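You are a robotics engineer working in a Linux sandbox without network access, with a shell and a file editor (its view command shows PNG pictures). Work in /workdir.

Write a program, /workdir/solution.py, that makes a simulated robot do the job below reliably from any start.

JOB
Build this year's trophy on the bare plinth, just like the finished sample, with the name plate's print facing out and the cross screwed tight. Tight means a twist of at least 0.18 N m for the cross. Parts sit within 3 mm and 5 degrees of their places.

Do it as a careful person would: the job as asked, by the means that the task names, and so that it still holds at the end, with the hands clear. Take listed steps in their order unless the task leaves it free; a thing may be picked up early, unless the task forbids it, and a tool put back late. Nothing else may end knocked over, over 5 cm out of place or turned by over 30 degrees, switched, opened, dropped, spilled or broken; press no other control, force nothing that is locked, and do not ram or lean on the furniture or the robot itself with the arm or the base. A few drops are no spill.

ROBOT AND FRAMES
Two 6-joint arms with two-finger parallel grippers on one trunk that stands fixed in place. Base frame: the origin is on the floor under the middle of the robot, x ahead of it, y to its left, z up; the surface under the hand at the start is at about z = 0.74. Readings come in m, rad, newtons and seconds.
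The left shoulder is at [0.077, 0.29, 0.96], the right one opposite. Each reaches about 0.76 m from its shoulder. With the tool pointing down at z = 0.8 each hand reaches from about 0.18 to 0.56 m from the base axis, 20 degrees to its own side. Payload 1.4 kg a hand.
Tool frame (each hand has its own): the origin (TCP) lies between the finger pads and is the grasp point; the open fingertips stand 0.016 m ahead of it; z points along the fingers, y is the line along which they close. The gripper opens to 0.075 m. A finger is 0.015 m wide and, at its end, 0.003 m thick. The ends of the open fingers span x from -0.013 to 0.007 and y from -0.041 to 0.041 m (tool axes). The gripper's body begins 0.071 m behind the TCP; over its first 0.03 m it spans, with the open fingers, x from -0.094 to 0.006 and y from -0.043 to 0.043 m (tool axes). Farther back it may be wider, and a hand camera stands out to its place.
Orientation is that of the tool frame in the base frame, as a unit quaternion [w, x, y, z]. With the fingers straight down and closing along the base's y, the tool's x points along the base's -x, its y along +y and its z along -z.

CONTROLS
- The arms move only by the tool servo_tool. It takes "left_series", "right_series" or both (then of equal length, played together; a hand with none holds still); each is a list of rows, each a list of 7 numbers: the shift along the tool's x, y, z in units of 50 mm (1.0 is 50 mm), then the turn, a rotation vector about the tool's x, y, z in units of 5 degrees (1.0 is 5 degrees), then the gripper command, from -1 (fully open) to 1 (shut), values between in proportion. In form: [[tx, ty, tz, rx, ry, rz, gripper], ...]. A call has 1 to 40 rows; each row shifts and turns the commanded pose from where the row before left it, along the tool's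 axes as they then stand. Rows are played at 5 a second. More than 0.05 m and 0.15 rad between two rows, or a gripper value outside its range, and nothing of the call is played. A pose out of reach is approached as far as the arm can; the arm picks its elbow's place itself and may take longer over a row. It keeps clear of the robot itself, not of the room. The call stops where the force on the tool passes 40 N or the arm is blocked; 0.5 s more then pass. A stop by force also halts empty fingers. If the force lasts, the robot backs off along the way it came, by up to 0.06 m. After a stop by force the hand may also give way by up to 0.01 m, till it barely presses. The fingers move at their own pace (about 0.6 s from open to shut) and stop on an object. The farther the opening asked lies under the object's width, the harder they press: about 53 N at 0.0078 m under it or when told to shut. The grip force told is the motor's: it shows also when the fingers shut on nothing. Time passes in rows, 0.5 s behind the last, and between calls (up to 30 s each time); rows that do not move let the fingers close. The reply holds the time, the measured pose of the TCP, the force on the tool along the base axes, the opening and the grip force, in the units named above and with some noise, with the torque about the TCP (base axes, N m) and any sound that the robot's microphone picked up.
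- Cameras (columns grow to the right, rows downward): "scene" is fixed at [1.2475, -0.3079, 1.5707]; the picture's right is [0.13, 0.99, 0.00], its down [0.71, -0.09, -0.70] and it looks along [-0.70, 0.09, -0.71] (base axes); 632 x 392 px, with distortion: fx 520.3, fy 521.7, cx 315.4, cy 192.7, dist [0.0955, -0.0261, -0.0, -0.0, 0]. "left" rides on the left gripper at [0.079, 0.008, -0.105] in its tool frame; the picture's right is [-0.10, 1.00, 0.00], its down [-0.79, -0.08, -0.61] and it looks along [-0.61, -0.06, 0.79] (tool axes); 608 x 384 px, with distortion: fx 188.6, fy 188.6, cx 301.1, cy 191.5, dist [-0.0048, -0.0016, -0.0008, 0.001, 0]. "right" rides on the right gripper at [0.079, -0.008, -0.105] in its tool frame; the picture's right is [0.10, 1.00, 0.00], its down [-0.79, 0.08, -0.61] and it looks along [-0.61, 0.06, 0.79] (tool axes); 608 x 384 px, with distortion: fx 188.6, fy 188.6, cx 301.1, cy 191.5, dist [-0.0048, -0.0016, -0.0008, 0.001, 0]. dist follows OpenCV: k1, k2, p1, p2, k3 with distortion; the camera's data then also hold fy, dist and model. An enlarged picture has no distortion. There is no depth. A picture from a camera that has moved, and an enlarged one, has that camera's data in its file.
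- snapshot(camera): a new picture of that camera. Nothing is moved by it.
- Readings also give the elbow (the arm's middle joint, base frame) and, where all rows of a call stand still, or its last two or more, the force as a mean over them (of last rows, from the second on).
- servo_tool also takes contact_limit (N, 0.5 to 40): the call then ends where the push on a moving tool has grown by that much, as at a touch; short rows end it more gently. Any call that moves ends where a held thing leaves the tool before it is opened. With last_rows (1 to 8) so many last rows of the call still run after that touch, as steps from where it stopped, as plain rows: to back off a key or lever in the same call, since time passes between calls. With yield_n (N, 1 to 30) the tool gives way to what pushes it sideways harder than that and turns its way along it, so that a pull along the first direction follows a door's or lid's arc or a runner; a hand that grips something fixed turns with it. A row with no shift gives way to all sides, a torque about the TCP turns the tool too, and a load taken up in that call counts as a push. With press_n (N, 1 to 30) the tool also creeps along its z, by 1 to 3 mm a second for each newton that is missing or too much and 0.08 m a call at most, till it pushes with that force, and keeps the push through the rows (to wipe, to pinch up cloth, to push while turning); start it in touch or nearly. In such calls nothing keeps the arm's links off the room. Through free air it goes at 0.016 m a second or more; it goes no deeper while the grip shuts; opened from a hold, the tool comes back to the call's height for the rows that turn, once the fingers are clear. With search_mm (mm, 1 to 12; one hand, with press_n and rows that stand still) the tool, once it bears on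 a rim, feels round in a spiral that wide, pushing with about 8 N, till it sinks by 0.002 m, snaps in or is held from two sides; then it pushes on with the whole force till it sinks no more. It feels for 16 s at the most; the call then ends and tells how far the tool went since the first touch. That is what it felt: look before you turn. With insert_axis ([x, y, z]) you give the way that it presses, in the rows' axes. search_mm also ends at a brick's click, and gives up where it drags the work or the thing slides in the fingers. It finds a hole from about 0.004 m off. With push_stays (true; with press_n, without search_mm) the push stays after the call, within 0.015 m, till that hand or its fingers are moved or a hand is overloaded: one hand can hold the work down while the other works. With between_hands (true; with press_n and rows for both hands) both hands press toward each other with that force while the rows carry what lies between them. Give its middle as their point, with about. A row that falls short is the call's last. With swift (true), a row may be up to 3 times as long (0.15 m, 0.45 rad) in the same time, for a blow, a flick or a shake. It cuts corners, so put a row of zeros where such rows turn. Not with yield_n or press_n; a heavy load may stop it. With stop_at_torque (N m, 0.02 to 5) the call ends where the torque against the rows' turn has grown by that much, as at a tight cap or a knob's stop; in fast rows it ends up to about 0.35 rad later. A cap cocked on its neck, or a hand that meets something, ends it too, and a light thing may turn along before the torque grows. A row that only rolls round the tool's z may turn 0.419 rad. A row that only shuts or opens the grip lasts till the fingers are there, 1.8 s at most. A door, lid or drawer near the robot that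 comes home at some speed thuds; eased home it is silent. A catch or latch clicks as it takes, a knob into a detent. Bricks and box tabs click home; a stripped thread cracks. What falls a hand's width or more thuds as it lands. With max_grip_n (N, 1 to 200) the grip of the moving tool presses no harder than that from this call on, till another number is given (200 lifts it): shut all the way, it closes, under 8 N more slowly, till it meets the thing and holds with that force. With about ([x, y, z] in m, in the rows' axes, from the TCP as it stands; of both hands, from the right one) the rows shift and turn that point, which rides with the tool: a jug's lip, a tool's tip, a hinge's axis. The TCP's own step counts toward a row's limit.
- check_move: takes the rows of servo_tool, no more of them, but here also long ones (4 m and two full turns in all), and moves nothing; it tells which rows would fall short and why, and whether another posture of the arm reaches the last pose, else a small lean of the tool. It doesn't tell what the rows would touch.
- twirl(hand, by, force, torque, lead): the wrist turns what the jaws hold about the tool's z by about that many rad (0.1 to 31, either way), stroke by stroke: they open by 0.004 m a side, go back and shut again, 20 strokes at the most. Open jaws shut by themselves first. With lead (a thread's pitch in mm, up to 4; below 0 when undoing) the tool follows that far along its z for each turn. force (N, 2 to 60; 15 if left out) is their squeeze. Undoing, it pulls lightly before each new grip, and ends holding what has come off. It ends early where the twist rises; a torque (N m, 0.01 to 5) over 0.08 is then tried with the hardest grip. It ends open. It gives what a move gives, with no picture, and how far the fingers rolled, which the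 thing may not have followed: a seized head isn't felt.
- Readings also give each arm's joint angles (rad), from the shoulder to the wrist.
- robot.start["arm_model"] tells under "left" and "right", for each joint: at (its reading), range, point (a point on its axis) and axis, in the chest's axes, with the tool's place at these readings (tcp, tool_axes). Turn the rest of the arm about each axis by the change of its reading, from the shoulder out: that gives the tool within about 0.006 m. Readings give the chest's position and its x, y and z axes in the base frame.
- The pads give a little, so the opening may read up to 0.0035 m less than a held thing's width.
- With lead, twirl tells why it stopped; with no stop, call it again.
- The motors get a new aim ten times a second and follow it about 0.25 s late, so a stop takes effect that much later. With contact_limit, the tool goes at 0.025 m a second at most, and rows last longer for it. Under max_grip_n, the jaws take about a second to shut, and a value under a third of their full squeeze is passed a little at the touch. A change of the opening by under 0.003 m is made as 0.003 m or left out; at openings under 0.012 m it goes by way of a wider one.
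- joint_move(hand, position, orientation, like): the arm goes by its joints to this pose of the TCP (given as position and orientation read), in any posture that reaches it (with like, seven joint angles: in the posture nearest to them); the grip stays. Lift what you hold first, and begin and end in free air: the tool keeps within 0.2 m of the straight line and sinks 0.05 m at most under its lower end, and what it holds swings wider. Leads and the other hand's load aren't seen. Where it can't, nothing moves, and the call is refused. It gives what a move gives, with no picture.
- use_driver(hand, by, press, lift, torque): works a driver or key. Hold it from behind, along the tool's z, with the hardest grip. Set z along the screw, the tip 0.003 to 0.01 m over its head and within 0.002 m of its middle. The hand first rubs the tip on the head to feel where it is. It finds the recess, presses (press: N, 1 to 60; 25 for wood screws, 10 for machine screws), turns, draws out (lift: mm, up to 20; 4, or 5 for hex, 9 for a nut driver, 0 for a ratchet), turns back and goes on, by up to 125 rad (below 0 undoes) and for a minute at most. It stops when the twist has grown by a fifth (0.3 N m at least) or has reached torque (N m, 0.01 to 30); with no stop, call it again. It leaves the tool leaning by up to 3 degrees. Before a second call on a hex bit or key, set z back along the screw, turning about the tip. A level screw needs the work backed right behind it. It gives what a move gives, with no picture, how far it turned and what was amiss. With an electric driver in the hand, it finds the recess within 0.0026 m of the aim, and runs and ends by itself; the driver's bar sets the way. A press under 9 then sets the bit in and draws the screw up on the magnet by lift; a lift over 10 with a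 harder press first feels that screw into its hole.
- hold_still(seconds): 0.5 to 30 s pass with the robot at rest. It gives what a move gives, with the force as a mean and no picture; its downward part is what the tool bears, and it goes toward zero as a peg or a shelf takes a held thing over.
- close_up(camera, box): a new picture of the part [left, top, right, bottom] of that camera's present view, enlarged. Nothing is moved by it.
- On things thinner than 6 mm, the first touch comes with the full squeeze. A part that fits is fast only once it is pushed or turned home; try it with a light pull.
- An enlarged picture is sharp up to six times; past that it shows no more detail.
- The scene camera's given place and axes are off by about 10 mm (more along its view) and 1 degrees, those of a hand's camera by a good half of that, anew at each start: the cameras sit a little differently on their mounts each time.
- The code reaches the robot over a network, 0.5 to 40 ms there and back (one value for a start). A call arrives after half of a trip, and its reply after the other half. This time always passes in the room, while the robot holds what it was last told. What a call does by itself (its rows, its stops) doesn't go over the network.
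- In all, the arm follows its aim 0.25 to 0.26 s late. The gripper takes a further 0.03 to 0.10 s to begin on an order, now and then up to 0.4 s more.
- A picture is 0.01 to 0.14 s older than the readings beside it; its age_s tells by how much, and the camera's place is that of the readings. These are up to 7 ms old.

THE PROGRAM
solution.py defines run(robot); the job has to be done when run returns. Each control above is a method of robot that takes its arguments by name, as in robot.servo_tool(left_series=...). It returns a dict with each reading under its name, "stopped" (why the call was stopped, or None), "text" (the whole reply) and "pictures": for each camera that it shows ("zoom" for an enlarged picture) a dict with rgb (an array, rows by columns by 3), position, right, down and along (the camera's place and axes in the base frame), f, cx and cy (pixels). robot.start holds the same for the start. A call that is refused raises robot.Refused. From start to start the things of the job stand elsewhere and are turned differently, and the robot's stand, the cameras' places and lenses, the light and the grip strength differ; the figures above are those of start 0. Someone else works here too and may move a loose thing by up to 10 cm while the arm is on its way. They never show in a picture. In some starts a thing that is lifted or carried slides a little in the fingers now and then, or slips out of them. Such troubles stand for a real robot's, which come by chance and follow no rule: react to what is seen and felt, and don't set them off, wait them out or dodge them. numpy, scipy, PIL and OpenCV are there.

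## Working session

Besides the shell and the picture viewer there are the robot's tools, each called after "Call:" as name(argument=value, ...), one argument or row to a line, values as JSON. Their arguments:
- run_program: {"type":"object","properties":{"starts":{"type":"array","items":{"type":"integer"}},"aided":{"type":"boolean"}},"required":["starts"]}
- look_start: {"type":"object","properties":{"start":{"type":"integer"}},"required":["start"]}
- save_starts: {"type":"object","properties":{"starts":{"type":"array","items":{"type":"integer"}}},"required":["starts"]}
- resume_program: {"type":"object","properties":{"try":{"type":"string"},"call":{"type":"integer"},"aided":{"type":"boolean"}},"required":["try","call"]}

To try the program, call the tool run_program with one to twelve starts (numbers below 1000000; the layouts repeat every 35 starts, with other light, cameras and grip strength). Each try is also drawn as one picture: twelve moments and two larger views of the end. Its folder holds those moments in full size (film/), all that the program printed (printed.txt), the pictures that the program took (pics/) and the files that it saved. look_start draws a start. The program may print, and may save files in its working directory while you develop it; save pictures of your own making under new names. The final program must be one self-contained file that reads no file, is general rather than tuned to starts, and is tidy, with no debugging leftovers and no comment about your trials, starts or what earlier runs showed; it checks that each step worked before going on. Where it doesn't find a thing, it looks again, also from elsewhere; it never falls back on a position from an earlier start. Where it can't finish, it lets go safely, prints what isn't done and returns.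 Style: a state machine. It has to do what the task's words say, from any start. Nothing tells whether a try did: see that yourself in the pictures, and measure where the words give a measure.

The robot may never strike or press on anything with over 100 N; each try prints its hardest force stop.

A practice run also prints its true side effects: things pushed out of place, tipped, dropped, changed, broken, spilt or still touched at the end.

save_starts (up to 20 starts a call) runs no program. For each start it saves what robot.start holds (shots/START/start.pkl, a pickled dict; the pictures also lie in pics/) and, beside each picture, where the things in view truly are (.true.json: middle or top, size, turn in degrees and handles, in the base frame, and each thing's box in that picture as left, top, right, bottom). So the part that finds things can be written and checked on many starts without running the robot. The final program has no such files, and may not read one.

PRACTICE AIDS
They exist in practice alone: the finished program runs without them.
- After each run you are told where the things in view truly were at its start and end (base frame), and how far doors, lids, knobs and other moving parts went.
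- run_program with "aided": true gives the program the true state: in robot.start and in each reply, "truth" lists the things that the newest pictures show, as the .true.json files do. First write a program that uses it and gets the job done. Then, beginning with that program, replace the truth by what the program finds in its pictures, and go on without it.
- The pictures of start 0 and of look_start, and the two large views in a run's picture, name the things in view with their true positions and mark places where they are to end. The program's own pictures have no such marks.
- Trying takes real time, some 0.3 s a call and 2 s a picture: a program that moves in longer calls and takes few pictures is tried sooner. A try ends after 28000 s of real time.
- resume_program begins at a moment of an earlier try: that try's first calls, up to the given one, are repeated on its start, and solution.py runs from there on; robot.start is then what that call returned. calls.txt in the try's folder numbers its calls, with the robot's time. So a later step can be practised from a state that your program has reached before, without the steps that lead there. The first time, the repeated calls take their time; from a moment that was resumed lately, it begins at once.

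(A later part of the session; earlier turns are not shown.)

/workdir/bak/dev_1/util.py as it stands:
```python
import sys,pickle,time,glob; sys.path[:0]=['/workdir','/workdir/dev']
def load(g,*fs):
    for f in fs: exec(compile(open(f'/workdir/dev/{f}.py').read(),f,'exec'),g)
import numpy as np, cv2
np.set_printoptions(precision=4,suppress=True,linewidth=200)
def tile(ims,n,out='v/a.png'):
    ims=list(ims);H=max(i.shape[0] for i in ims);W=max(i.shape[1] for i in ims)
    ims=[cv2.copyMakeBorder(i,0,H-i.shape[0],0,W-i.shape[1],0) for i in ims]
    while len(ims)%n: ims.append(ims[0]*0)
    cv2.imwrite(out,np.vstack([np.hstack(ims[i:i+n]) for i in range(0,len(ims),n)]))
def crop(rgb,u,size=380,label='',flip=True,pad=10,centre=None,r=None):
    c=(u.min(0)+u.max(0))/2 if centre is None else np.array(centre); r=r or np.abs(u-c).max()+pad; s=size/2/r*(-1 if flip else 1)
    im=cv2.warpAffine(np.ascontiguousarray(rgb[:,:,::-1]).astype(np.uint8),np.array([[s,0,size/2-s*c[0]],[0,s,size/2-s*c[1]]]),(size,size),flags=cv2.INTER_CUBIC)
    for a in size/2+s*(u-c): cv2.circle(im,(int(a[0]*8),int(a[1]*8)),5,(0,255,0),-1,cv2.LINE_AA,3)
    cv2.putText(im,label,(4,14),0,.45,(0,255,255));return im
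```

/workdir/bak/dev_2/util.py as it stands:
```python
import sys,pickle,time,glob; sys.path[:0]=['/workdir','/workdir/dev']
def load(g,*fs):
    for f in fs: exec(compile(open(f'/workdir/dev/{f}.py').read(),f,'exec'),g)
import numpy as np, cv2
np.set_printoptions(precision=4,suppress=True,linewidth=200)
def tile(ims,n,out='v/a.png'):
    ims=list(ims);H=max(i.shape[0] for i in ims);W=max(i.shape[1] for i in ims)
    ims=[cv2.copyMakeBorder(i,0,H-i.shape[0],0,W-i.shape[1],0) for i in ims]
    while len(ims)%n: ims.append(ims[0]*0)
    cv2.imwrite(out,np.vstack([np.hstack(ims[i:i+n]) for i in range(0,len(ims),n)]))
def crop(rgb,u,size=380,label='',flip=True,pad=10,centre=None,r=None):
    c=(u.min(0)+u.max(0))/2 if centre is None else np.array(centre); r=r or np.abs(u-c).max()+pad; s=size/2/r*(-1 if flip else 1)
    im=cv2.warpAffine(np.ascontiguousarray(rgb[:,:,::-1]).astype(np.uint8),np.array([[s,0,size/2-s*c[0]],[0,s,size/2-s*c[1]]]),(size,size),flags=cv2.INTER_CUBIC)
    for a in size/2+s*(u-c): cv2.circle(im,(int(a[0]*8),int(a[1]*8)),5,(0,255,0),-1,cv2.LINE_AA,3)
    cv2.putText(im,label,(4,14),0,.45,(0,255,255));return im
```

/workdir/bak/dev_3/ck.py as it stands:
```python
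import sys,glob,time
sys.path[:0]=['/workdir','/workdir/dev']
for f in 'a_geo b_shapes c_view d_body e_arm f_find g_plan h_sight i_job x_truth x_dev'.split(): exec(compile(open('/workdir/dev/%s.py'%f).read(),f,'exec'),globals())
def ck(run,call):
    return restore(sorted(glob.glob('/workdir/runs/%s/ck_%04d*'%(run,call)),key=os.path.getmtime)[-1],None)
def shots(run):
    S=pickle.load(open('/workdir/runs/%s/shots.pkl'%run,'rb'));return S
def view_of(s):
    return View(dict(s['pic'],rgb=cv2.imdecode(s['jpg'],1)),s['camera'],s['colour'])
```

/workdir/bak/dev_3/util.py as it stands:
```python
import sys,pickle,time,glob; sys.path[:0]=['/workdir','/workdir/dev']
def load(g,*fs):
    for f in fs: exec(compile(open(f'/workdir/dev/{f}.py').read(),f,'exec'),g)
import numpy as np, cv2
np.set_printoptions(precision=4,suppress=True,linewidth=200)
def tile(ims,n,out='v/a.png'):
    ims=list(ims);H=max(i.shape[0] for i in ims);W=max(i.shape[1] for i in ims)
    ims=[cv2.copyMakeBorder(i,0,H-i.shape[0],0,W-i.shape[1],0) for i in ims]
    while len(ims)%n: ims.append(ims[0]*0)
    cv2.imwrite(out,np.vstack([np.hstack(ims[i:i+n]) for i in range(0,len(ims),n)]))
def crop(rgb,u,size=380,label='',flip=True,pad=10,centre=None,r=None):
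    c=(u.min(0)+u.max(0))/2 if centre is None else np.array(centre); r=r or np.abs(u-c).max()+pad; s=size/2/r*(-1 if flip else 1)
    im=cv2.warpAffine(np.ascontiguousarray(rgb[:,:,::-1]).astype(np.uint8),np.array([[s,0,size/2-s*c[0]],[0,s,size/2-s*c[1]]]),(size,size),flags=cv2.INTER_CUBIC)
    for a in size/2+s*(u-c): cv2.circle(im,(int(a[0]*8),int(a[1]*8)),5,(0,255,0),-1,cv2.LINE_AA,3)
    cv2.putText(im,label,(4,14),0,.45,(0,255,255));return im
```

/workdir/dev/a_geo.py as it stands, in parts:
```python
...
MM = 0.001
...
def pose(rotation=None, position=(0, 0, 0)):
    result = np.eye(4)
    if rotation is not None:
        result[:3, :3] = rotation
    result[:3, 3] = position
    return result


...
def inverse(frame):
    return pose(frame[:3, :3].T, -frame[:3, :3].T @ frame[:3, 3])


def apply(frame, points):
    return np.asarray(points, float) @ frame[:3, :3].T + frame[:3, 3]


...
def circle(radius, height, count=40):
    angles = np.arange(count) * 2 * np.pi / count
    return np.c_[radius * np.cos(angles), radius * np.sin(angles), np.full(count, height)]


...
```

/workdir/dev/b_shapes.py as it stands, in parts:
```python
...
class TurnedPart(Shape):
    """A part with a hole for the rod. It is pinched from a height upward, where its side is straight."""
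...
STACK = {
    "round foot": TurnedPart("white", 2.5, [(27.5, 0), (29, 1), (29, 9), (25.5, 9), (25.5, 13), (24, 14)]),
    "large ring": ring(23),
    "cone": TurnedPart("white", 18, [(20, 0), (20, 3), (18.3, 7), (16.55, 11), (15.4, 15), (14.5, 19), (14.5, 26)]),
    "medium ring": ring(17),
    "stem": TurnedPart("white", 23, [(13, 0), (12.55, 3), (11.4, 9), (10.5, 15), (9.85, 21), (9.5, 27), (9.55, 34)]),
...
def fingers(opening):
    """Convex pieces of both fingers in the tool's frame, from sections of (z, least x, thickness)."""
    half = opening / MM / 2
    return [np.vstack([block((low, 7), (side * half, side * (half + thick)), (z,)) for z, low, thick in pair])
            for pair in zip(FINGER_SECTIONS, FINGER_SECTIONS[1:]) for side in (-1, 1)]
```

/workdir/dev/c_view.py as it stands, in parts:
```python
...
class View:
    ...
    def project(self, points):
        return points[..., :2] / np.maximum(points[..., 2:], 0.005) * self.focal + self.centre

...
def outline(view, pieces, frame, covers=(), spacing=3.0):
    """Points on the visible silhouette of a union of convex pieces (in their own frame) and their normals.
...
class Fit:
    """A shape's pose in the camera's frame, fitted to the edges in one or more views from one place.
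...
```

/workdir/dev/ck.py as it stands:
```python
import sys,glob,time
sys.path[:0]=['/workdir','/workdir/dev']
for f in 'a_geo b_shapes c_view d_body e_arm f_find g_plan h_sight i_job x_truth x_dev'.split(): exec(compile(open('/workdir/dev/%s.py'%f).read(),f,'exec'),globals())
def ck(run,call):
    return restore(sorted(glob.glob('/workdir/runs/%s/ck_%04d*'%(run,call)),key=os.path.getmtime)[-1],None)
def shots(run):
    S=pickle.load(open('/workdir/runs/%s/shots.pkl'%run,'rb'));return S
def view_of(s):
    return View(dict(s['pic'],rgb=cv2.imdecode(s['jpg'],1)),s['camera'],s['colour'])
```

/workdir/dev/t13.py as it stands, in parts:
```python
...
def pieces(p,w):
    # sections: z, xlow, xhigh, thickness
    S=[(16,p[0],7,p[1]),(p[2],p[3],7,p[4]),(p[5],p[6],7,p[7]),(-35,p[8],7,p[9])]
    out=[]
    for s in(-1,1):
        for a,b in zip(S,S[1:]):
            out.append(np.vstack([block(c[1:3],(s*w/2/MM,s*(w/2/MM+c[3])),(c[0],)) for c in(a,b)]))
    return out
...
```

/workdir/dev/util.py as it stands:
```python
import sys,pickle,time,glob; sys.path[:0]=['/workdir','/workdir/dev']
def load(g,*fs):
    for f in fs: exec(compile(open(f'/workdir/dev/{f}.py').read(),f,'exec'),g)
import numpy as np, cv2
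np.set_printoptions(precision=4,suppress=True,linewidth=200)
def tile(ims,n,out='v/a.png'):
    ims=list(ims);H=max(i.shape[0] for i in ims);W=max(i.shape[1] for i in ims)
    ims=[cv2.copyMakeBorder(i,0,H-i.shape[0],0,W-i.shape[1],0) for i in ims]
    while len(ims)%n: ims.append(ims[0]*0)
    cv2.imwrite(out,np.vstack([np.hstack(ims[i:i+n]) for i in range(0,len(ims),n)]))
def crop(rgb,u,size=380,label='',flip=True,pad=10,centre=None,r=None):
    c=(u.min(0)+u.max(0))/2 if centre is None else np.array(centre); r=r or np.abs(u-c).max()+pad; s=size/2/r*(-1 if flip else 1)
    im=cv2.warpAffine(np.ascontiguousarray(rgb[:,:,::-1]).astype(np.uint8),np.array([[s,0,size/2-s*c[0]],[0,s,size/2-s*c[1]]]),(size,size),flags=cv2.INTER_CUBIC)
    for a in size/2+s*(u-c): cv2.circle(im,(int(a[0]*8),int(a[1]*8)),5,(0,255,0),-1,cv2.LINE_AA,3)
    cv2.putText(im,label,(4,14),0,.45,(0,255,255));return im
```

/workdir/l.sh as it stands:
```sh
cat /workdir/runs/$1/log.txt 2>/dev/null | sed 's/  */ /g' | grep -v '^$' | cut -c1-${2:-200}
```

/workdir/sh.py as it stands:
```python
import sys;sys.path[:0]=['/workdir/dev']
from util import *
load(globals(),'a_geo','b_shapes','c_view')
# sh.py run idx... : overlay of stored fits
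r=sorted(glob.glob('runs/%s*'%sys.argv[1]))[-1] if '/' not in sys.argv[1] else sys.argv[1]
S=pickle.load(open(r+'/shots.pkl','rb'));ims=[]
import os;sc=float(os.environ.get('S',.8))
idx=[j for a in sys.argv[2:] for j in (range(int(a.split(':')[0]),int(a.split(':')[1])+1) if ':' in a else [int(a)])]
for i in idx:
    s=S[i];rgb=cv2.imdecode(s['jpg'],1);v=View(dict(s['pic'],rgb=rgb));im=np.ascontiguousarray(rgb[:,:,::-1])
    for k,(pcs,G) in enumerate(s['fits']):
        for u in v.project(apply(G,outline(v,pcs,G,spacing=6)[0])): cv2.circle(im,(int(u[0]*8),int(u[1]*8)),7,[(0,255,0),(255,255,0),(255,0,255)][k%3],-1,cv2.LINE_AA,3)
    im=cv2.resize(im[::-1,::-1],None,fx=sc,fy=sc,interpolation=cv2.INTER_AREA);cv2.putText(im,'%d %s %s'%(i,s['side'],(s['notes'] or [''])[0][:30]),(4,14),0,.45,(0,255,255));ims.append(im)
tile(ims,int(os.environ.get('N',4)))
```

```bash
cd /workdir && for s in 5 10 50 52; do echo "--- $s"; sh l.sh 042_start$s 170 | grep -B7 -A16 -E 'TROUBLE.*(hand|stopped|left the)' | grep -v -E 'settle|^--' ; grep '!' runs/042_start$s/printed.txt; done
```

```text
--- 5
325[101] measure medium ring 0.97 0.93 [-0.4 -0.7 0.1 -2.1 -1.8 -0.2]
328[102] measure medium ring 0.99 0.81 [ 0.8 -0.6 0.6 -1.9 -6.1 -1.2]
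330[102] closed 32.60 33.95
332[102] == ROUTE medium ring
333[103] measure medium ring 0.92 0.79 [ 0.2 0.1 0.2 3.8 -7.3 -3.6]
333[103] == THREAD medium ring
334[103] TROUBLE the left arm was stopped (stopped in row 13 (left hand): the held thing left the tool; the commanded pose is now the measured one)
334[103] == RECOVER medium ring
 truth [([0.515, 0.125, 0.745], -85.0, 0), ([0.47, -0.01, 0.84], -90.0, 0)]
341[103] == VERIFY medium ring
342[104] plinth 1.00 [-0.79 0.85 1.29 2.1 0.25 -2.09]
343[105] measure medium ring 0.35 0.15 [ 0.6 0.1 0.6 0.2 -0.9 4.2]
345[105] watch 399 2.55 [ 0.17 0.05 -0.11] 111.65
348[106] plinth 1.00 [-1.03 0.05 -1.17 -0.02 5.69 -2.44]
349[107] measure medium ring 0.07 0.00 [-2. -4.2 -2.1 -0.2 -0.3 11.7]
351[107] watch 388 2.05 [ 0.18 -0.09 -0.05] 65.81
354[108] plinth 1.00 [-1.15 -0.06 -3.57 -1.1 -0.17 1.1 ]
355[109] measure medium ring 0.18 0.00 [ -0.4 0.2 0.4 -1.4 -5.3 -12.9]
355[109] TROUBLE the medium ring is not in its place
355[109] == RECOVER medium ring
 truth [([0.515, 0.125, 0.745], -85.0, 0), ([0.47, -0.01, 0.84], -90.0, 0)]
361[109] == CHOOSE medium ring
370[112] identify [('medium ring', 0.88), ('cross', 0.4)]
   ! 334 stopped in row 13 (left hand): the held thing left the tool; the commanded pose is now the measured one []
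--- 10
188[66] == CHOOSE round foot
188[66] == PICK large ring
188[66] pick large ring right 45.00 26.19 1.88 0.06
195[68] measure large ring 0.99 0.94 [-3.6 -2. -1.4 0.2 0.8 -0.7]
198[69] measure large ring 0.97 0.78 [-0.1 -0.6 0.3 -0.6 -2.2 -1. ]
201[69] closed 43.20 46.00
202[69] TROUBLE the right arm was stopped (stopped in row 8 (right hand): the held thing left the tool; the commanded pose is now the measured one)
202[69] == RECOVER large ring
 truth [([0.585, -0.015, 0.745], 66.0, 0), ([0.47, 0.09, 0.84], -90.0, 0)]
207[69] == ROUTE large ring
208[70] measure large ring 0.29 0.16 [ 1.2 -4.6 0.6 -19.6 -3. 3.7]
209[71] measure large ring 0.24 0.16 [ -1.3 -0.6 0.4 -1.2 6.2 -16.6]
210[72] measure large ring 0.36 0.53 [ -7.8 5. -10.5 -24.2 56.8 9.5]
211[73] measure large ring 0.24 0.30 [ -5.1 -1. -1.3 -83.9 5.9 19. ]
212[74] measure large ring 0.36 0.52 [ 1.7 1.7 -12.3 5.2 -61.2 0.8]
213[75] measure large ring 0.32 0.25 [-1.7 3.8 -0.8 9.7 34. -7.8]
213[75] TROUBLE the large ring is not seen in the hand
213[75] == RECOVER large ring
 truth [([0.585, -0.015, 0.745], 66.0, 0), ([0.47, 0.09, 0.84], -90.0, 0)]
218[75] == VERIFY large ring
219[76] plinth 0.99 [ 0.43 -2.24 -0. -5.33 -4.19 1.88]
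220[77] measure large ring 0.26 0.00 [-0.9 1. -0.9 -1. -4.9 -8.7]
222[77] watch 468 2.32 [ 0.19 -0.05 -0.08] 65.12
225[78] plinth 1.00 [-0.26 1.04 -0.83 1.06 4.17 4.15]
226[79] measure large ring 0.35 0.00 [-4.4 -1.3 -2.4 2.7 -2.7 4.3]
228[79] watch 421 1.73 [ 0.18 0.07 -0.07] 110.96
231[80] plinth 1.00 [-0.41 0.01 -0.87 0.15 2.72 -4.67]
232[81] measure large ring 0.05 0.00 [-0.3 -0.2 -0.3 1.2 1.3 0.1]
232[81] TROUBLE the large ring is not in its place
232[81] == RECOVER large ring
 truth [([0.585, -0.015, 0.745], 66.0, 0), ([0.47, 0.09, 0.84], -90.0, 0)]
238[81] == CHOOSE large ring
246[83] identify [('large ring', 0.96), ('cross', 0.21)]
   ! 202 stopped in row 8 (right hand): the held thing left the tool; the commanded pose is now the measured one []
   ! 815 stopped in row 9 (right hand): the arm was blocked (hand on something outside); the commanded pose is now the measured one []
--- 50
352[118] == ROUTE medium ring
353[119] measure medium ring 0.00 0.00 [ 0. -0. -0. 0. 0. 0.]
354[120] measure medium ring 0.00 0.00 [ 0. -0. -0. 0. 0. 0.]
355[121] measure medium ring 0.00 0.00 [-0. -0. -0. 0. 0. 0.]
356[122] measure medium ring 0.00 0.00 [ 0. -0. -0. 0. 0. 0.]
357[123] measure medium ring 0.00 0.00 [ 0. -0. -0. 0. 0. 0.]
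358[124] measure medium ring 0.00 0.00 [-0. -0. -0. 0. 0. 0.]
358[124] TROUBLE the medium ring is not seen in the hand
358[124] == RECOVER medium ring
 truth [([0.183, -0.044, 0.79], -115.0, 0), ([0.37, 0.04, 0.84], -90.0, 0)]
363[124] == ROUTE medium ring
364[125] measure medium ring 0.47 0.42 [ 0.2 0.1 1. 4.5 3. 10. ]
365[126] measure medium ring 0.46 0.42 [-0.2 0. 1.5 6.1 8.9 17.4]
366[127] measure medium ring 0.45 0.46 [ 5.2 0.6 -1.8 13.1 -107.9 7.9]
367[128] measure medium ring 0.39 0.40 [ -2.3 -0.2 3.6 -18.4 142.8 10.3]
368[129] measure medium ring 0.27 0.54 [ 6.4 -1.1 2.5 39.2 -67.8 8.9]
369[130] measure medium ring 0.34 0.34 [-4.4 -0.9 13.3 7. 61.1 -4.1]
369[130] TROUBLE the medium ring is not seen in the hand
369[130] == RECOVER medium ring
 truth [([0.184, -0.044, 0.821], -115.0, 0), ([0.37, 0.04, 0.84], -90.0, 0)]
372[130] == ROUTE medium ring
373[131] measure medium ring 0.88 0.94 [-0.2 0. 1.5 3.5 -3.2 16.1]
373[131] == SET_DOWN medium ring
373[131] relay [ 0.42 -0.48 0.74] -3.33 -17.68
378[132] measure medium ring 0.93 0.95 [ 0.1 0. -0.1 1.4 -6.8 3.8]
385[134] identify [('collar', 0.27), ('crown', 0.19)]
386[135] identify [('medium ring', 0.97), ('small ring', 0.3)]
386[135] == CHOOSE medium ring
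386[135] == PICK medium ring
386[135] pick medium ring right 45.00 -41.57 1.57 0.05
391[137] measure medium ring 0.98 0.83 [ 3.2 -1.6 3.6 -9.8 -7.3 -0.1]
394[138] measure medium ring 0.99 0.75 [ 1.1 -0.3 0.7 -13. -14. -0.7]
396[138] closed 32.90 33.93
--- 52
574[194] == ROUTE crown
575[195] measure crown 0.47 0.14 [ -1.2 -0.3 0.7 -12.5 -8.6 6. ]
576[196] measure crown 0.48 0.14 [-2.5 -0.3 2.1 -9.5 5.7 27.3]
577[197] measure crown 0.46 0.15 [ 4.5 0.1 -3. -5.4 -43.7 -2. ]
578[198] measure crown 0.37 0.13 [ -4.9 -0.4 5.3 -18.8 62.6 21.7]
579[199] measure crown 0.43 0.15 [ 2. 0.1 0.7 -0.1 -82.6 -15.6]
580[200] measure crown 0.26 0.14 [-2.2 -0.3 2.2 6.5 39.4 -1. ]
580[200] TROUBLE the crown is not seen in the hand
580[200] == RECOVER crown
 truth [([0.195, 0.13, 0.801], -142.0, 0), ([0.37, -0.01, 0.84], -90.0, 0)]
585[200] == ROUTE crown
586[201] measure crown 0.97 0.61 [-1.9 -0.2 1.5 -5. -2. 12.2]
586[201] == SET_DOWN crown
586[201] relay [0.42 0.16 0.74] -3.24 -14.44
591[202] measure crown 0.98 0.70 [-0.1 0. 0.2 0.4 -2.8 20.3]
598[204] identify [('crown', 0.99)]
599[205] clutter [0.61 0.31 0.83 0.05 0.07 0.01 0. ]
599[205] == CHOOSE crown
599[205] == PICK crown
599[205] pick crown left 48.00 -21.27 1.58 0.05
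604[207] measure crown 0.98 0.59 [ 2.1 0.4 1.2 0.9 -2.1 -0.1]
607[208] measure crown 0.86 0.31 [ 0.8 -0.7 -0.3 -0. -4.7 0.3]
610[208] closed 32.60 34.98
```

```bash
cd /workdir && grep -l "held thing left" runs/*/printed.txt; ls runs | tr '\n' ' '; echo; sed -n 330,338p runs/042_start5/calls.txt | cut -c1-300; ls runs/042_start5 | grep -v ck_; for s in 2 5 6 7 8 10 11 50 52; do echo -n "$s: "; sh l.sh 042_start$s 170 | grep -E 'gone|not where' | tr '\n' ';'; echo; done
```

```text
runs/042_start10/printed.txt
runs/042_start5/printed.txt
002_start1 004_start0 005_start15 006_start0 007_start1 008_start12 008_start15 008_start3 009_start1 010_start1 011_start1 012_start1 013_start1 013_start12 013_start3 014_start1 015_start27 015_start4 015_start9 016_start1 017_start1 018_start1 019_start1 020_start1 021_start1 022_start1 023_start1 024_start1 025_start1 026_start1 027_start1 028_start1 029_start1 030_start1 031_start1 032_start0 032_start1 033_start0 033_start1 033_start12 033_start15 033_start17 033_start9 034_start0 034_start1 034_start12 034_start9 035_start0 035_start1 035_start12 035_start3 035_start4 035_start9 036_start0 037_start1 037_start12 038_start0 038_start12 038_start15 038_start31 039_start12 040_start12 041_start12 042_start10 042_start11 042_start14 042_start2 042_start5 042_start50 042_start52 042_start6 042_start7 042_start8 
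330 431.9 s servo_tool
331 434.0 s servo_tool
332 434.8 s servo_tool
333 434.8 s close_up
334 438.5 s servo_tool
335 438.6 s snapshot
336 440.1 s servo_tool
337 441.3 s servo_tool
338 442.4 s servo_tool
calls.txt
film
film.png
log.txt
nudges.pkl
pics
printed.txt
shots.pkl
solution.py
2: 
5: 
6: 
7: 
8: 464[138] gone collar;
10: 
11: 439[142] gone collar;
50: 
52: 415[140] gone small ring;
```

```bash
cd /workdir && S=.62 N=3 python3 sh.py runs/042_start2 146 147 152 157 170 171 && cp v/a.png v/b.png && S=.62 N=3 python3 sh.py runs/042_start6 159 160 165 && python3 -c "
import cv2,numpy as np
cv2.imwrite('v/a.png',np.vstack([cv2.imread('v/b.png'),cv2.imread('v/a.png')]))"
```

```text
(no output)
```

View /workdir/v/a.png

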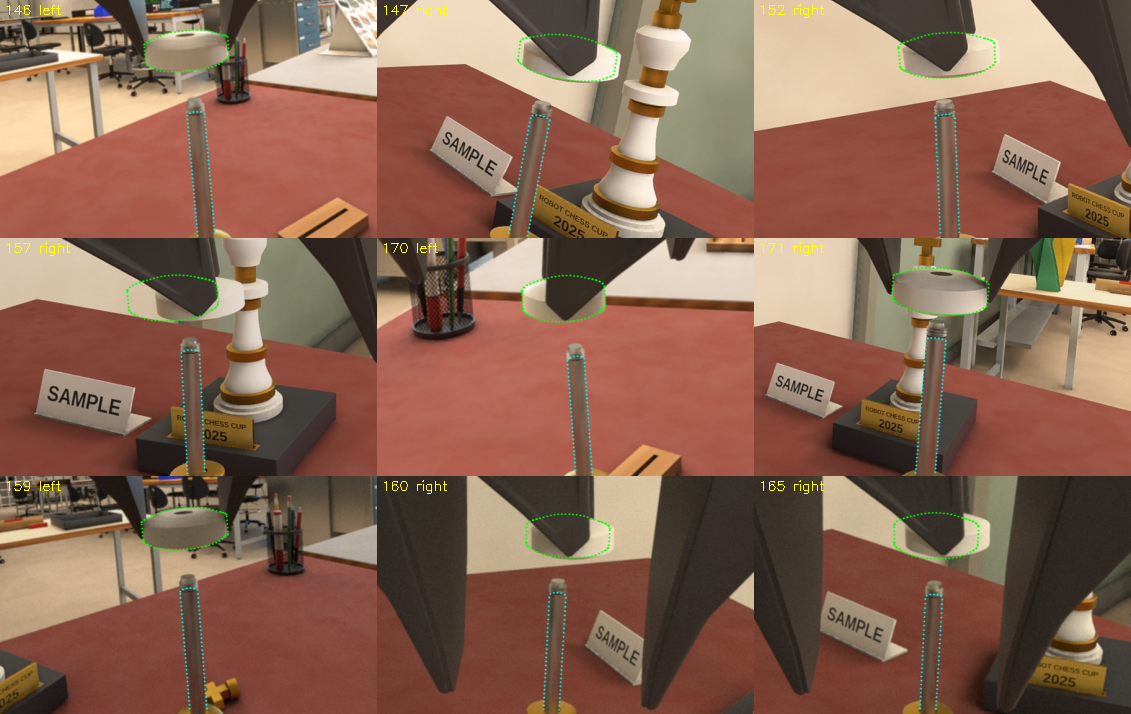

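```bash
cd /workdir && cat > dev/t55.py <<'EOF'
from ck import *
from util import tile,crop
ims=[]
for r in ('042_start2','042_start10','042_start8'):
    S=shots(r);k=0
    for i,s in enumerate(S):
        for pcs,G in s['fits']:
            if len(pcs)==len(STACK['collar'].pieces) and np.allclose(pcs[0][:3],STACK['collar'].pieces[0][:3]) and s['pic']['f']>700 and k<4 and (i%2 or k==0):
                v=view_of(s);u=v.project(apply(G,outline(v,pcs,G,spacing=7)[0]))
                if len(u)>20: ims.append(crop(v.rgb,u,380,'%s %d'%(r[4:],i)));k+=1
tile(ims,4)
EOF
OMP_NUM_THREADS=1 python3 dev/t55.py
```

```text
(no output)
```

View /workdir/v/a.png

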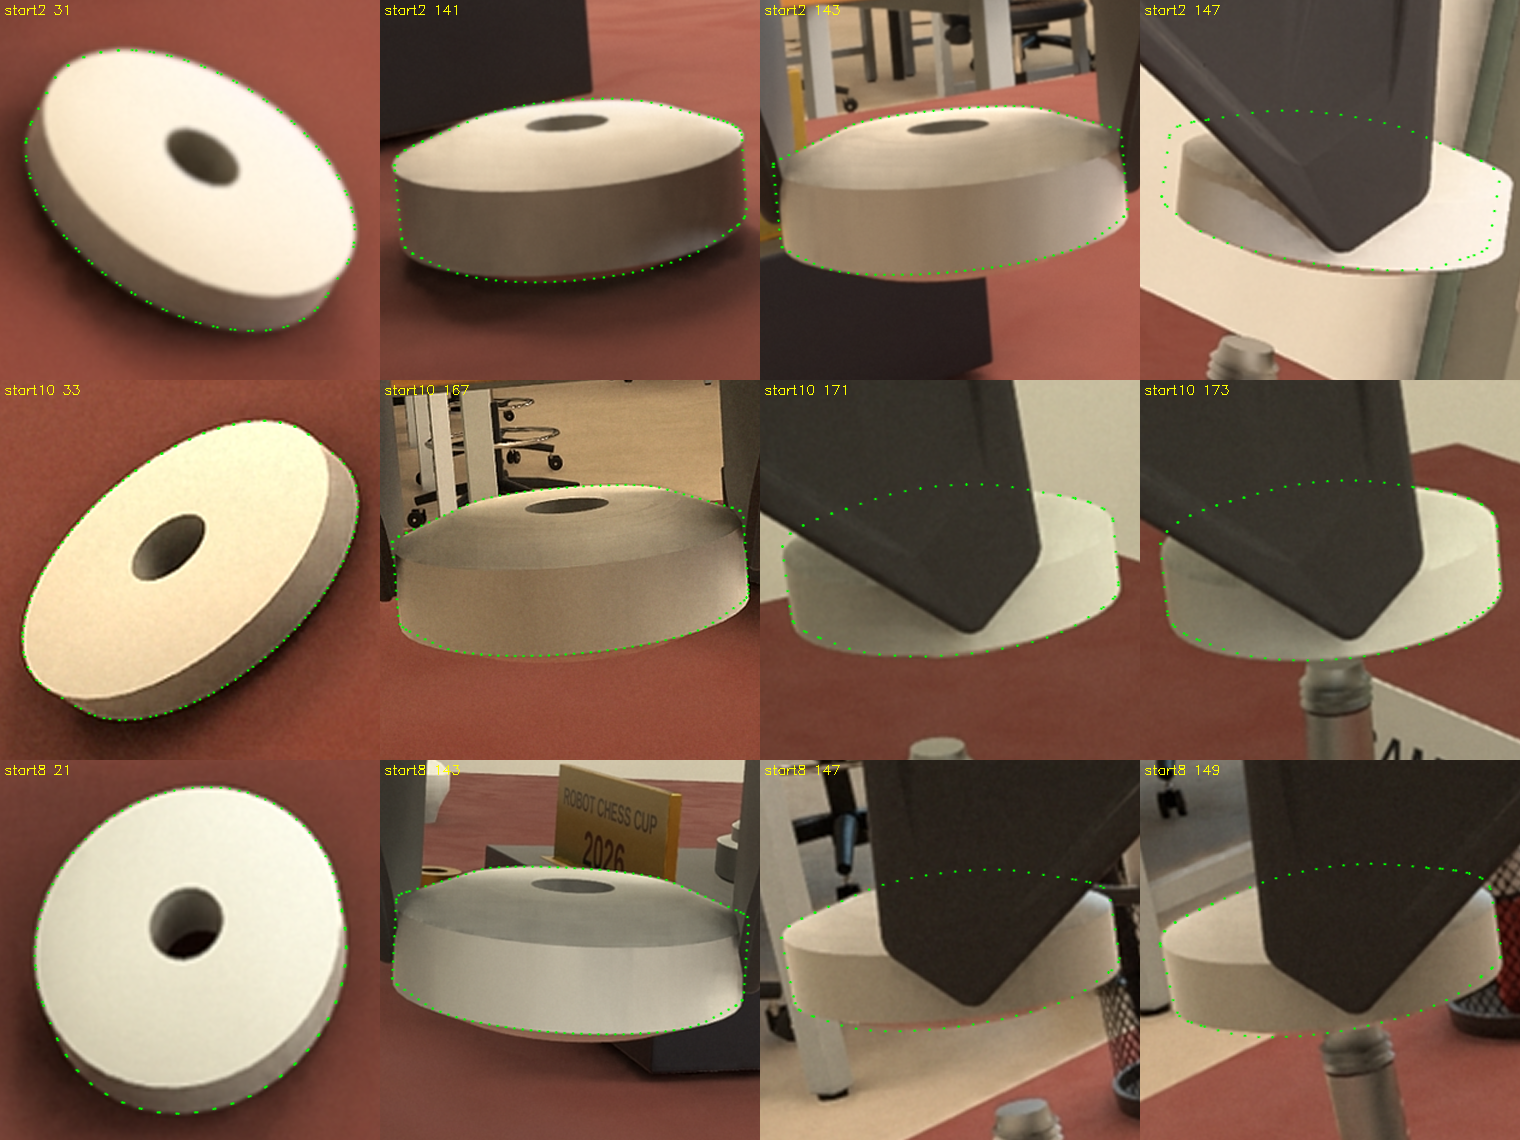

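```bash
cd /workdir && cat > dev/t56.py <<'EOF'
from ck import *
name=sys.argv[1];P0=np.array(eval(sys.argv[2]),float);part=STACK[name];V=[]
for r in sorted(glob.glob('runs/042_*')):
    S=shots(r[5:]);k=0
    for i,s in enumerate(S):
        for pcs,G in s['fits']:
            if len(pcs)==len(part.pieces) and np.allclose(pcs[0][:3],part.pieces[0][:3]) and s['pic']['f']/np.linalg.norm(G[:3,3])>3500 and k<5 and any('measure' in n for n in s['notes']):
                V.append([view_of(s),G,[apply(inverse(s['mount']),p) for p in fingers(s['w'])]]);k+=1
print(len(V))
def score(P):
    sh=TurnedPart(part.material,3,[tuple(p) for p in P]);o=[]
    for v,G,c in V:
        f=Fit([(v,sh.pieces,None,c),(v,sh.details,None,c)],G,[.002]*3+[.02]*3,(-5,-3,-2));o.append(f.support-.3*min(f.error,1))
    return np.mean(o)
best=score(P0);print(best)
for step in (.6,.3,.15):
    for rep in range(2):
        for i in range(len(P0)):
            for j in range(2):
                if j==1 and i in (0,len(P0)-1): continue
                for d in (step,-step):
                    P=P0.copy();P[i,j]+=d*(1 if j==0 else 1.5)
                    if np.any(np.diff(P[:,1])<0): continue
                    s=score(P)
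                    if s>best+.001: best,P0=s,P;break
        print(step,'%.3f'%best,P0.round(2).tolist(),flush=True)
EOF
nproc; (OMP_NUM_THREADS=1 python3 dev/t56.py collar "[(15,0),(18,2),(17.4,9.5),(9,13)]" > /tmp/c1 &
OMP_NUM_THREADS=1 python3 dev/t56.py "round foot" "[(27.5, 0), (29, 1), (29, 9), (25.5, 9), (25.5, 13), (24, 14)]" > /tmp/c2 &
OMP_NUM_THREADS=1 python3 dev/t56.py crown "[(11.55, 0), (12.55, 4), (14, 9), (17.5, 16), (17.5, 24), (14.5, 27), (8, 31)]" > /tmp/c3 &
OMP_NUM_THREADS=1 python3 dev/t56.py cone "[(20, 0), (20, 3), (18.3, 7), (16.55, 11), (15.4, 15), (14.5, 19), (14.5, 26)]" > /tmp/c4 & wait); tail -n 9 /tmp/c[1-4]
```

```text
2
==> /tmp/c1 <==
36
0.43070962520242984
0.6 0.468 [[14.4, 0.0], [18.0, 2.0], [18.0, 9.5], [9.6, 13.0]]
0.6 0.493 [[15.0, 0.0], [18.0, 2.0], [18.0, 10.4], [10.2, 13.0]]
0.3 0.547 [[15.0, 0.0], [18.0, 1.55], [17.7, 10.4], [10.5, 13.0]]
0.3 0.556 [[14.7, 0.0], [18.0, 1.55], [17.4, 10.4], [10.2, 13.0]]
0.15 0.559 [[14.7, 0.0], [17.85, 1.55], [17.4, 10.4], [10.2, 13.0]]
0.15 0.565 [[14.55, 0.0], [17.85, 1.55], [17.4, 10.4], [10.2, 13.0]]

==> /tmp/c2 <==
31
0.7828861710561953
0.6 0.808 [[28.1, 0.0], [29.0, 1.0], [29.0, 9.0], [25.5, 9.9], [25.5, 13.0], [24.0, 14.0]]
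0.6 0.808 [[28.1, 0.0], [29.0, 1.0], [29.0, 9.0], [25.5, 9.9], [25.5, 13.0], [24.0, 14.0]]
0.3 0.810 [[27.8, 0.0], [29.0, 1.0], [29.0, 9.0], [25.5, 9.9], [25.5, 13.0], [24.0, 14.0]]
0.3 0.810 [[27.8, 0.0], [29.0, 1.0], [29.0, 9.0], [25.5, 9.9], [25.5, 13.0], [24.0, 14.0]]
0.15 0.815 [[27.95, 0.0], [29.0, 1.0], [29.0, 9.0], [25.5, 9.9], [25.5, 13.0], [24.15, 14.0]]
0.15 0.815 [[27.95, 0.0], [29.0, 1.0], [29.0, 9.0], [25.5, 9.9], [25.5, 13.0], [24.15, 14.0]]

==> /tmp/c3 <==
35
0.6741910207009707
0.6 0.674 [[11.55, 0.0], [12.55, 4.0], [14.0, 9.0], [17.5, 16.0], [17.5, 24.0], [14.5, 27.0], [8.0, 31.0]]
0.6 0.674 [[11.55, 0.0], [12.55, 4.0], [14.0, 9.0], [17.5, 16.0], [17.5, 24.0], [14.5, 27.0], [8.0, 31.0]]
0.3 0.680 [[11.55, 0.0], [12.55, 4.0], [14.0, 9.0], [17.5, 16.0], [17.5, 24.0], [14.5, 27.0], [8.3, 31.0]]
0.3 0.682 [[11.55, 0.0], [12.55, 4.45], [14.0, 9.0], [17.5, 16.0], [17.5, 24.0], [14.5, 27.0], [8.3, 31.0]]
0.15 0.687 [[11.55, 0.0], [12.55, 4.23], [14.0, 9.0], [17.5, 16.0], [17.5, 24.0], [14.65, 27.0], [8.3, 31.0]]
0.15 0.687 [[11.55, 0.0], [12.55, 4.23], [14.0, 9.0], [17.5, 16.0], [17.5, 24.0], [14.65, 27.0], [8.3, 31.0]]

==> /tmp/c4 <==
27
0.8976667732478836
0.6 0.907 [[20.0, 0.0], [20.0, 3.0], [18.3, 7.0], [16.55, 11.0], [15.4, 15.0], [14.5, 18.1], [14.5, 26.0]]
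0.6 0.907 [[20.0, 0.0], [20.0, 3.0], [18.3, 7.0], [16.55, 11.0], [15.4, 15.0], [14.5, 18.1], [14.5, 26.0]]
0.3 0.907 [[20.0, 0.0], [20.0, 3.0], [18.3, 7.0], [16.55, 11.0], [15.4, 15.0], [14.5, 18.1], [14.5, 26.0]]
0.3 0.907 [[20.0, 0.0], [20.0, 3.0], [18.3, 7.0], [16.55, 11.0], [15.4, 15.0], [14.5, 18.1], [14.5, 26.0]]
0.15 0.907 [[20.0, 0.0], [20.0, 3.0], [18.3, 7.0], [16.55, 11.0], [15.4, 15.0], [14.5, 18.1], [14.5, 26.0]]
0.15 0.907 [[20.0, 0.0], [20.0, 3.0], [18.3, 7.0], [16.55, 11.0], [15.4, 15.0], [14.5, 18.1], [14.5, 26.0]]
```

```bash
cd /workdir && cat > dev/t55.py <<'EOF'
from ck import *
from util import tile,crop
ims=[];sh=TurnedPart('white',3,eval(sys.argv[1]))
for r,idx in (('042_start2',(141,143)),('042_start10',(167,)),('042_start8',(143,))):
    S=shots(r)
    for i in idx:
        s=S[i];v=view_of(s);G=s['fits'][0][1];c=[apply(inverse(s['mount']),p) for p in fingers(s['w'])]
        f=Fit([(v,sh.pieces,None,c),(v,sh.details,None,c)],G,[.002]*3+[.02]*3,(-5,-3,-2));G=f.frame
        pts=np.vstack([outline(v,sh.pieces,G,spacing=7)[0],sh.details[0]]+[circle(r*MM,z*MM,30) for r,z in eval(sys.argv[1])[1:3]])
        u=v.project(apply(G,pts));ims.append(crop(v.rgb,u,760,'%s %d %.2f'%(r[4:],i,f.support))[150:620])
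tile(ims,2)
EOF
OMP_NUM_THREADS=1 python3 dev/t55.py "[(14.6,0),(17.85,1.55),(17.4,10.4),(10.2,13)]"
```

```text
(no output)
```

View /workdir/v/a.png

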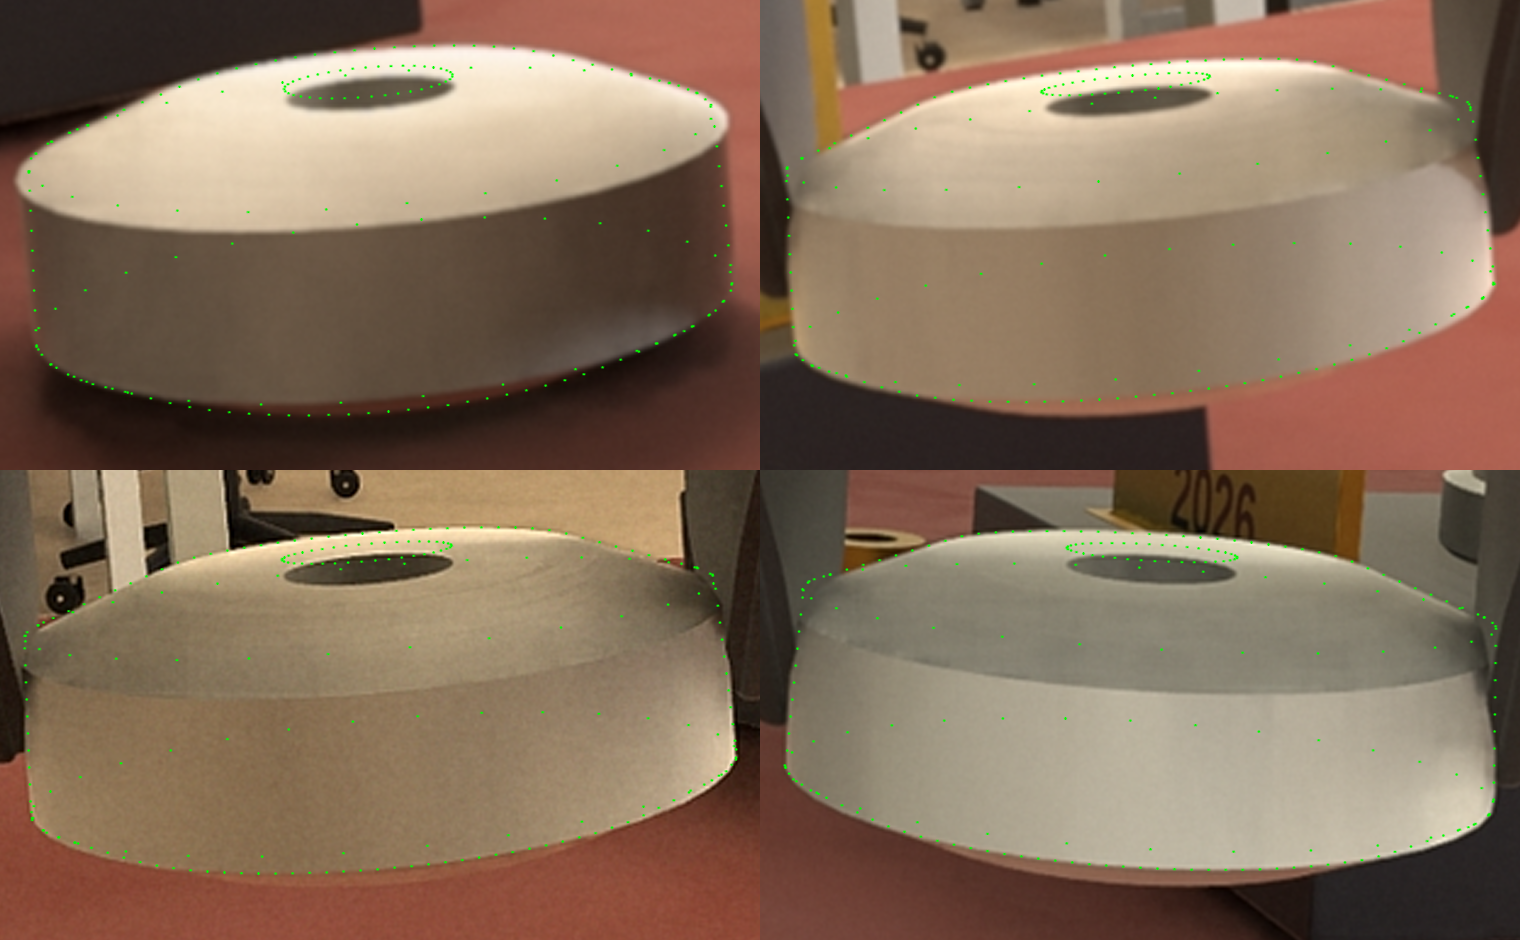

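```bash
cd /workdir && cat > dev/t56.py <<'EOF'
from ck import *
name='collar';part=STACK[name];V=[]
for r in sorted(glob.glob('runs/042_*')):
    S=shots(r[5:]);k=0
    for i,s in enumerate(S):
        for pcs,G in s['fits']:
            if len(pcs)==len(part.pieces) and np.allclose(pcs[0][:3],part.pieces[0][:3]) and s['pic']['f']/np.linalg.norm(G[:3,3])>3500 and k<5 and any('measure' in n for n in s['notes']):
                V.append([view_of(s),G,[apply(inverse(s['mount']),p) for p in fingers(s['w'])]]);k+=1
def score(P,show=False):
    sh=TurnedPart(part.material,3,[tuple(p) for p in P]);o=[]
    for v,G,c in V:
        rims=[(v,[circle(P[k][0],P[k][1])*MM],None,c) for k in (1,2)]
        f=max((Fit([(v,sh.pieces,None,c),(v,sh.details,None,c)]+rims,G@pose(None,(0,0,dz)),[.002]*3+[.02]*3,(-5,-3,-2)) for dz in (0,-.0008)),key=lambda f:f.support);o.append(f.support-.3*min(f.error,1))
    return np.mean(o)
P0=np.array(eval(sys.argv[1]),float)
best=score(P0);print(best)
for step in (1,.5,.25,.12):
    for rep in range(2):
        for i in range(len(P0)):
            for j in range(2):
                if j==1 and i in (0,len(P0)-1): continue
                for d in (step,-step):
                    P=P0.copy();P[i,j]+=d
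                    s=score(P)
                    if s>best+.001: best,P0=s,P;break
        print(step,'%.3f'%best,P0.round(2).tolist(),flush=True)
EOF
(OMP_NUM_THREADS=1 python3 dev/t56.py "[(13,0),(18,2),(18,10),(10,13)]" > /tmp/c1 &
OMP_NUM_THREADS=1 python3 dev/t56.py "[(14,0),(18,2.5),(18,9.7),(10.5,13)]" > /tmp/c2 & wait); tail -n 9 /tmp/c[12]
```

```text
==> /tmp/c1 <==
0.45082733591609525
1 0.451 [[13.0, 0.0], [18.0, 2.0], [18.0, 10.0], [10.0, 13.0]]
1 0.451 [[13.0, 0.0], [18.0, 2.0], [18.0, 10.0], [10.0, 13.0]]
0.5 0.457 [[13.0, 0.0], [18.0, 2.0], [18.0, 10.0], [10.5, 13.0]]
0.5 0.457 [[13.0, 0.0], [18.0, 2.0], [18.0, 10.0], [10.5, 13.0]]
0.25 0.464 [[13.25, 0.0], [18.0, 2.0], [18.0, 10.0], [10.5, 13.0]]
0.25 0.464 [[13.25, 0.0], [18.0, 2.0], [18.0, 10.0], [10.5, 13.0]]
0.12 0.464 [[13.25, 0.0], [18.0, 2.0], [18.0, 10.0], [10.5, 13.0]]
0.12 0.464 [[13.25, 0.0], [18.0, 2.0], [18.0, 10.0], [10.5, 13.0]]

==> /tmp/c2 <==
0.27223886415669296
1 0.394 [[13.0, 0.0], [18.0, 1.5], [18.0, 9.7], [9.5, 13.0]]
1 0.421 [[12.0, 0.0], [18.0, 1.5], [18.0, 9.7], [8.5, 13.0]]
0.5 0.469 [[11.5, 0.0], [17.5, 1.5], [18.0, 9.7], [9.0, 13.0]]
0.5 0.473 [[11.0, 0.0], [17.5, 1.5], [18.0, 9.7], [9.0, 13.0]]
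0.25 0.475 [[10.75, 0.0], [17.5, 1.5], [18.0, 9.7], [9.0, 13.0]]
0.25 0.475 [[10.75, 0.0], [17.5, 1.5], [18.0, 9.7], [9.0, 13.0]]
0.12 0.488 [[10.75, 0.0], [17.38, 1.62], [17.88, 9.7], [9.12, 13.0]]
0.12 0.501 [[10.63, 0.0], [17.5, 1.62], [17.88, 9.7], [9.12, 13.0]]
```

```bash
cd /workdir && cat > dev/t56.py <<'EOF'
from ck import *
from util import tile,crop
name='collar';part=STACK[name];V=[]
for r in sorted(glob.glob('runs/042_*')):
    S=shots(r[5:]);k=0
    for i,s in enumerate(S):
        for pcs,G in s['fits']:
            if len(pcs)==len(part.pieces) and np.allclose(pcs[0][:3],part.pieces[0][:3]) and s['pic']['f']/np.linalg.norm(G[:3,3])>3500 and k<3 and any('measure' in n for n in s['notes']):
                W=s['camera']@G;m=apply(W,part.middle)
                V.append([view_of(s),inverse(s['camera'])@pose(None,m-part.middle),[apply(inverse(s['mount']),p) for p in fingers(s['w'])]]);k+=1
def score(P,show=False):
    sh=TurnedPart(part.material,3,[tuple(p) for p in P]);o=[];ims=[]
    for v,G,c in V:
        f=max((Fit([(v,sh.pieces,None,c),(v,sh.details,None,c)],G@pose(None,(0,0,dz)),[.002]*3+[.002]*3,(-7,-5,-3,-2)) for dz in (0,-.0008)),key=lambda f:f.support);o.append(f.support-.3*min(f.error,1))
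        if show and len(ims)<6:
            pts=np.vstack([outline(v,sh.pieces,f.frame,spacing=7)[0],sh.details[0]]+[circle(r*MM,z*MM,30) for r,z in P[1:3]])
            ims.append(crop(v.rgb,v.project(apply(f.frame,pts)),520,'%.2f'%f.support)[70:450])
    if show: tile(ims,3)
    return np.mean(o)
P0=np.array(eval(sys.argv[1]),float)
best=score(P0);print(len(V),best)
for step in (1,.5,.25):
    for rep in range(2):
        for i in range(len(P0)):
            for j in range(2):
                if j==1 and i==0: continue
                for d in (step,-step):
                    P=P0.copy();P[i,j]+=d
                    s=score(P)
                    if s>best+.001: best,P0=s,P;break
        print(step,'%.3f'%best,P0.round(2).tolist(),flush=True)
if len(sys.argv)>2: score(P0,True)
EOF
(OMP_NUM_THREADS=1 python3 dev/t56.py "[(13,0),(18,2),(18,10),(10,13)]" > /tmp/c1 &
OMP_NUM_THREADS=1 python3 dev/t56.py "[(11,0),(18,2),(18,10),(10,13)]" 1 > /tmp/c2 & wait); tail -n 9 /tmp/c[12]
```

```text
==> /tmp/c1 <==
24 0.5104407476488798
1 0.510 [[13.0, 0.0], [18.0, 2.0], [18.0, 10.0], [10.0, 13.0]]
1 0.510 [[13.0, 0.0], [18.0, 2.0], [18.0, 10.0], [10.0, 13.0]]
0.5 0.545 [[13.5, 0.0], [18.0, 2.0], [18.0, 10.0], [10.0, 12.5]]
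0.5 0.550 [[13.5, 0.0], [18.0, 2.0], [18.0, 10.0], [9.5, 12.5]]
0.25 0.550 [[13.5, 0.0], [18.0, 2.0], [18.0, 10.0], [9.5, 12.5]]
0.25 0.550 [[13.5, 0.0], [18.0, 2.0], [18.0, 10.0], [9.5, 12.5]]

==> /tmp/c2 <==
24 0.546324928337456
1 0.552 [[10.0, 0.0], [18.0, 2.0], [18.0, 10.0], [11.0, 13.0]]
1 0.558 [[10.0, 0.0], [18.0, 2.0], [18.0, 10.0], [12.0, 13.0]]
0.5 0.586 [[10.0, 0.0], [18.0, 2.5], [18.5, 10.0], [12.5, 13.0]]
0.5 0.622 [[9.5, 0.0], [18.0, 2.5], [19.0, 10.0], [12.5, 13.0]]
0.25 0.645 [[9.25, 0.0], [18.0, 2.25], [19.0, 10.0], [12.5, 13.0]]
0.25 0.656 [[9.25, 0.0], [18.25, 2.25], [19.25, 10.0], [12.5, 13.0]]
```

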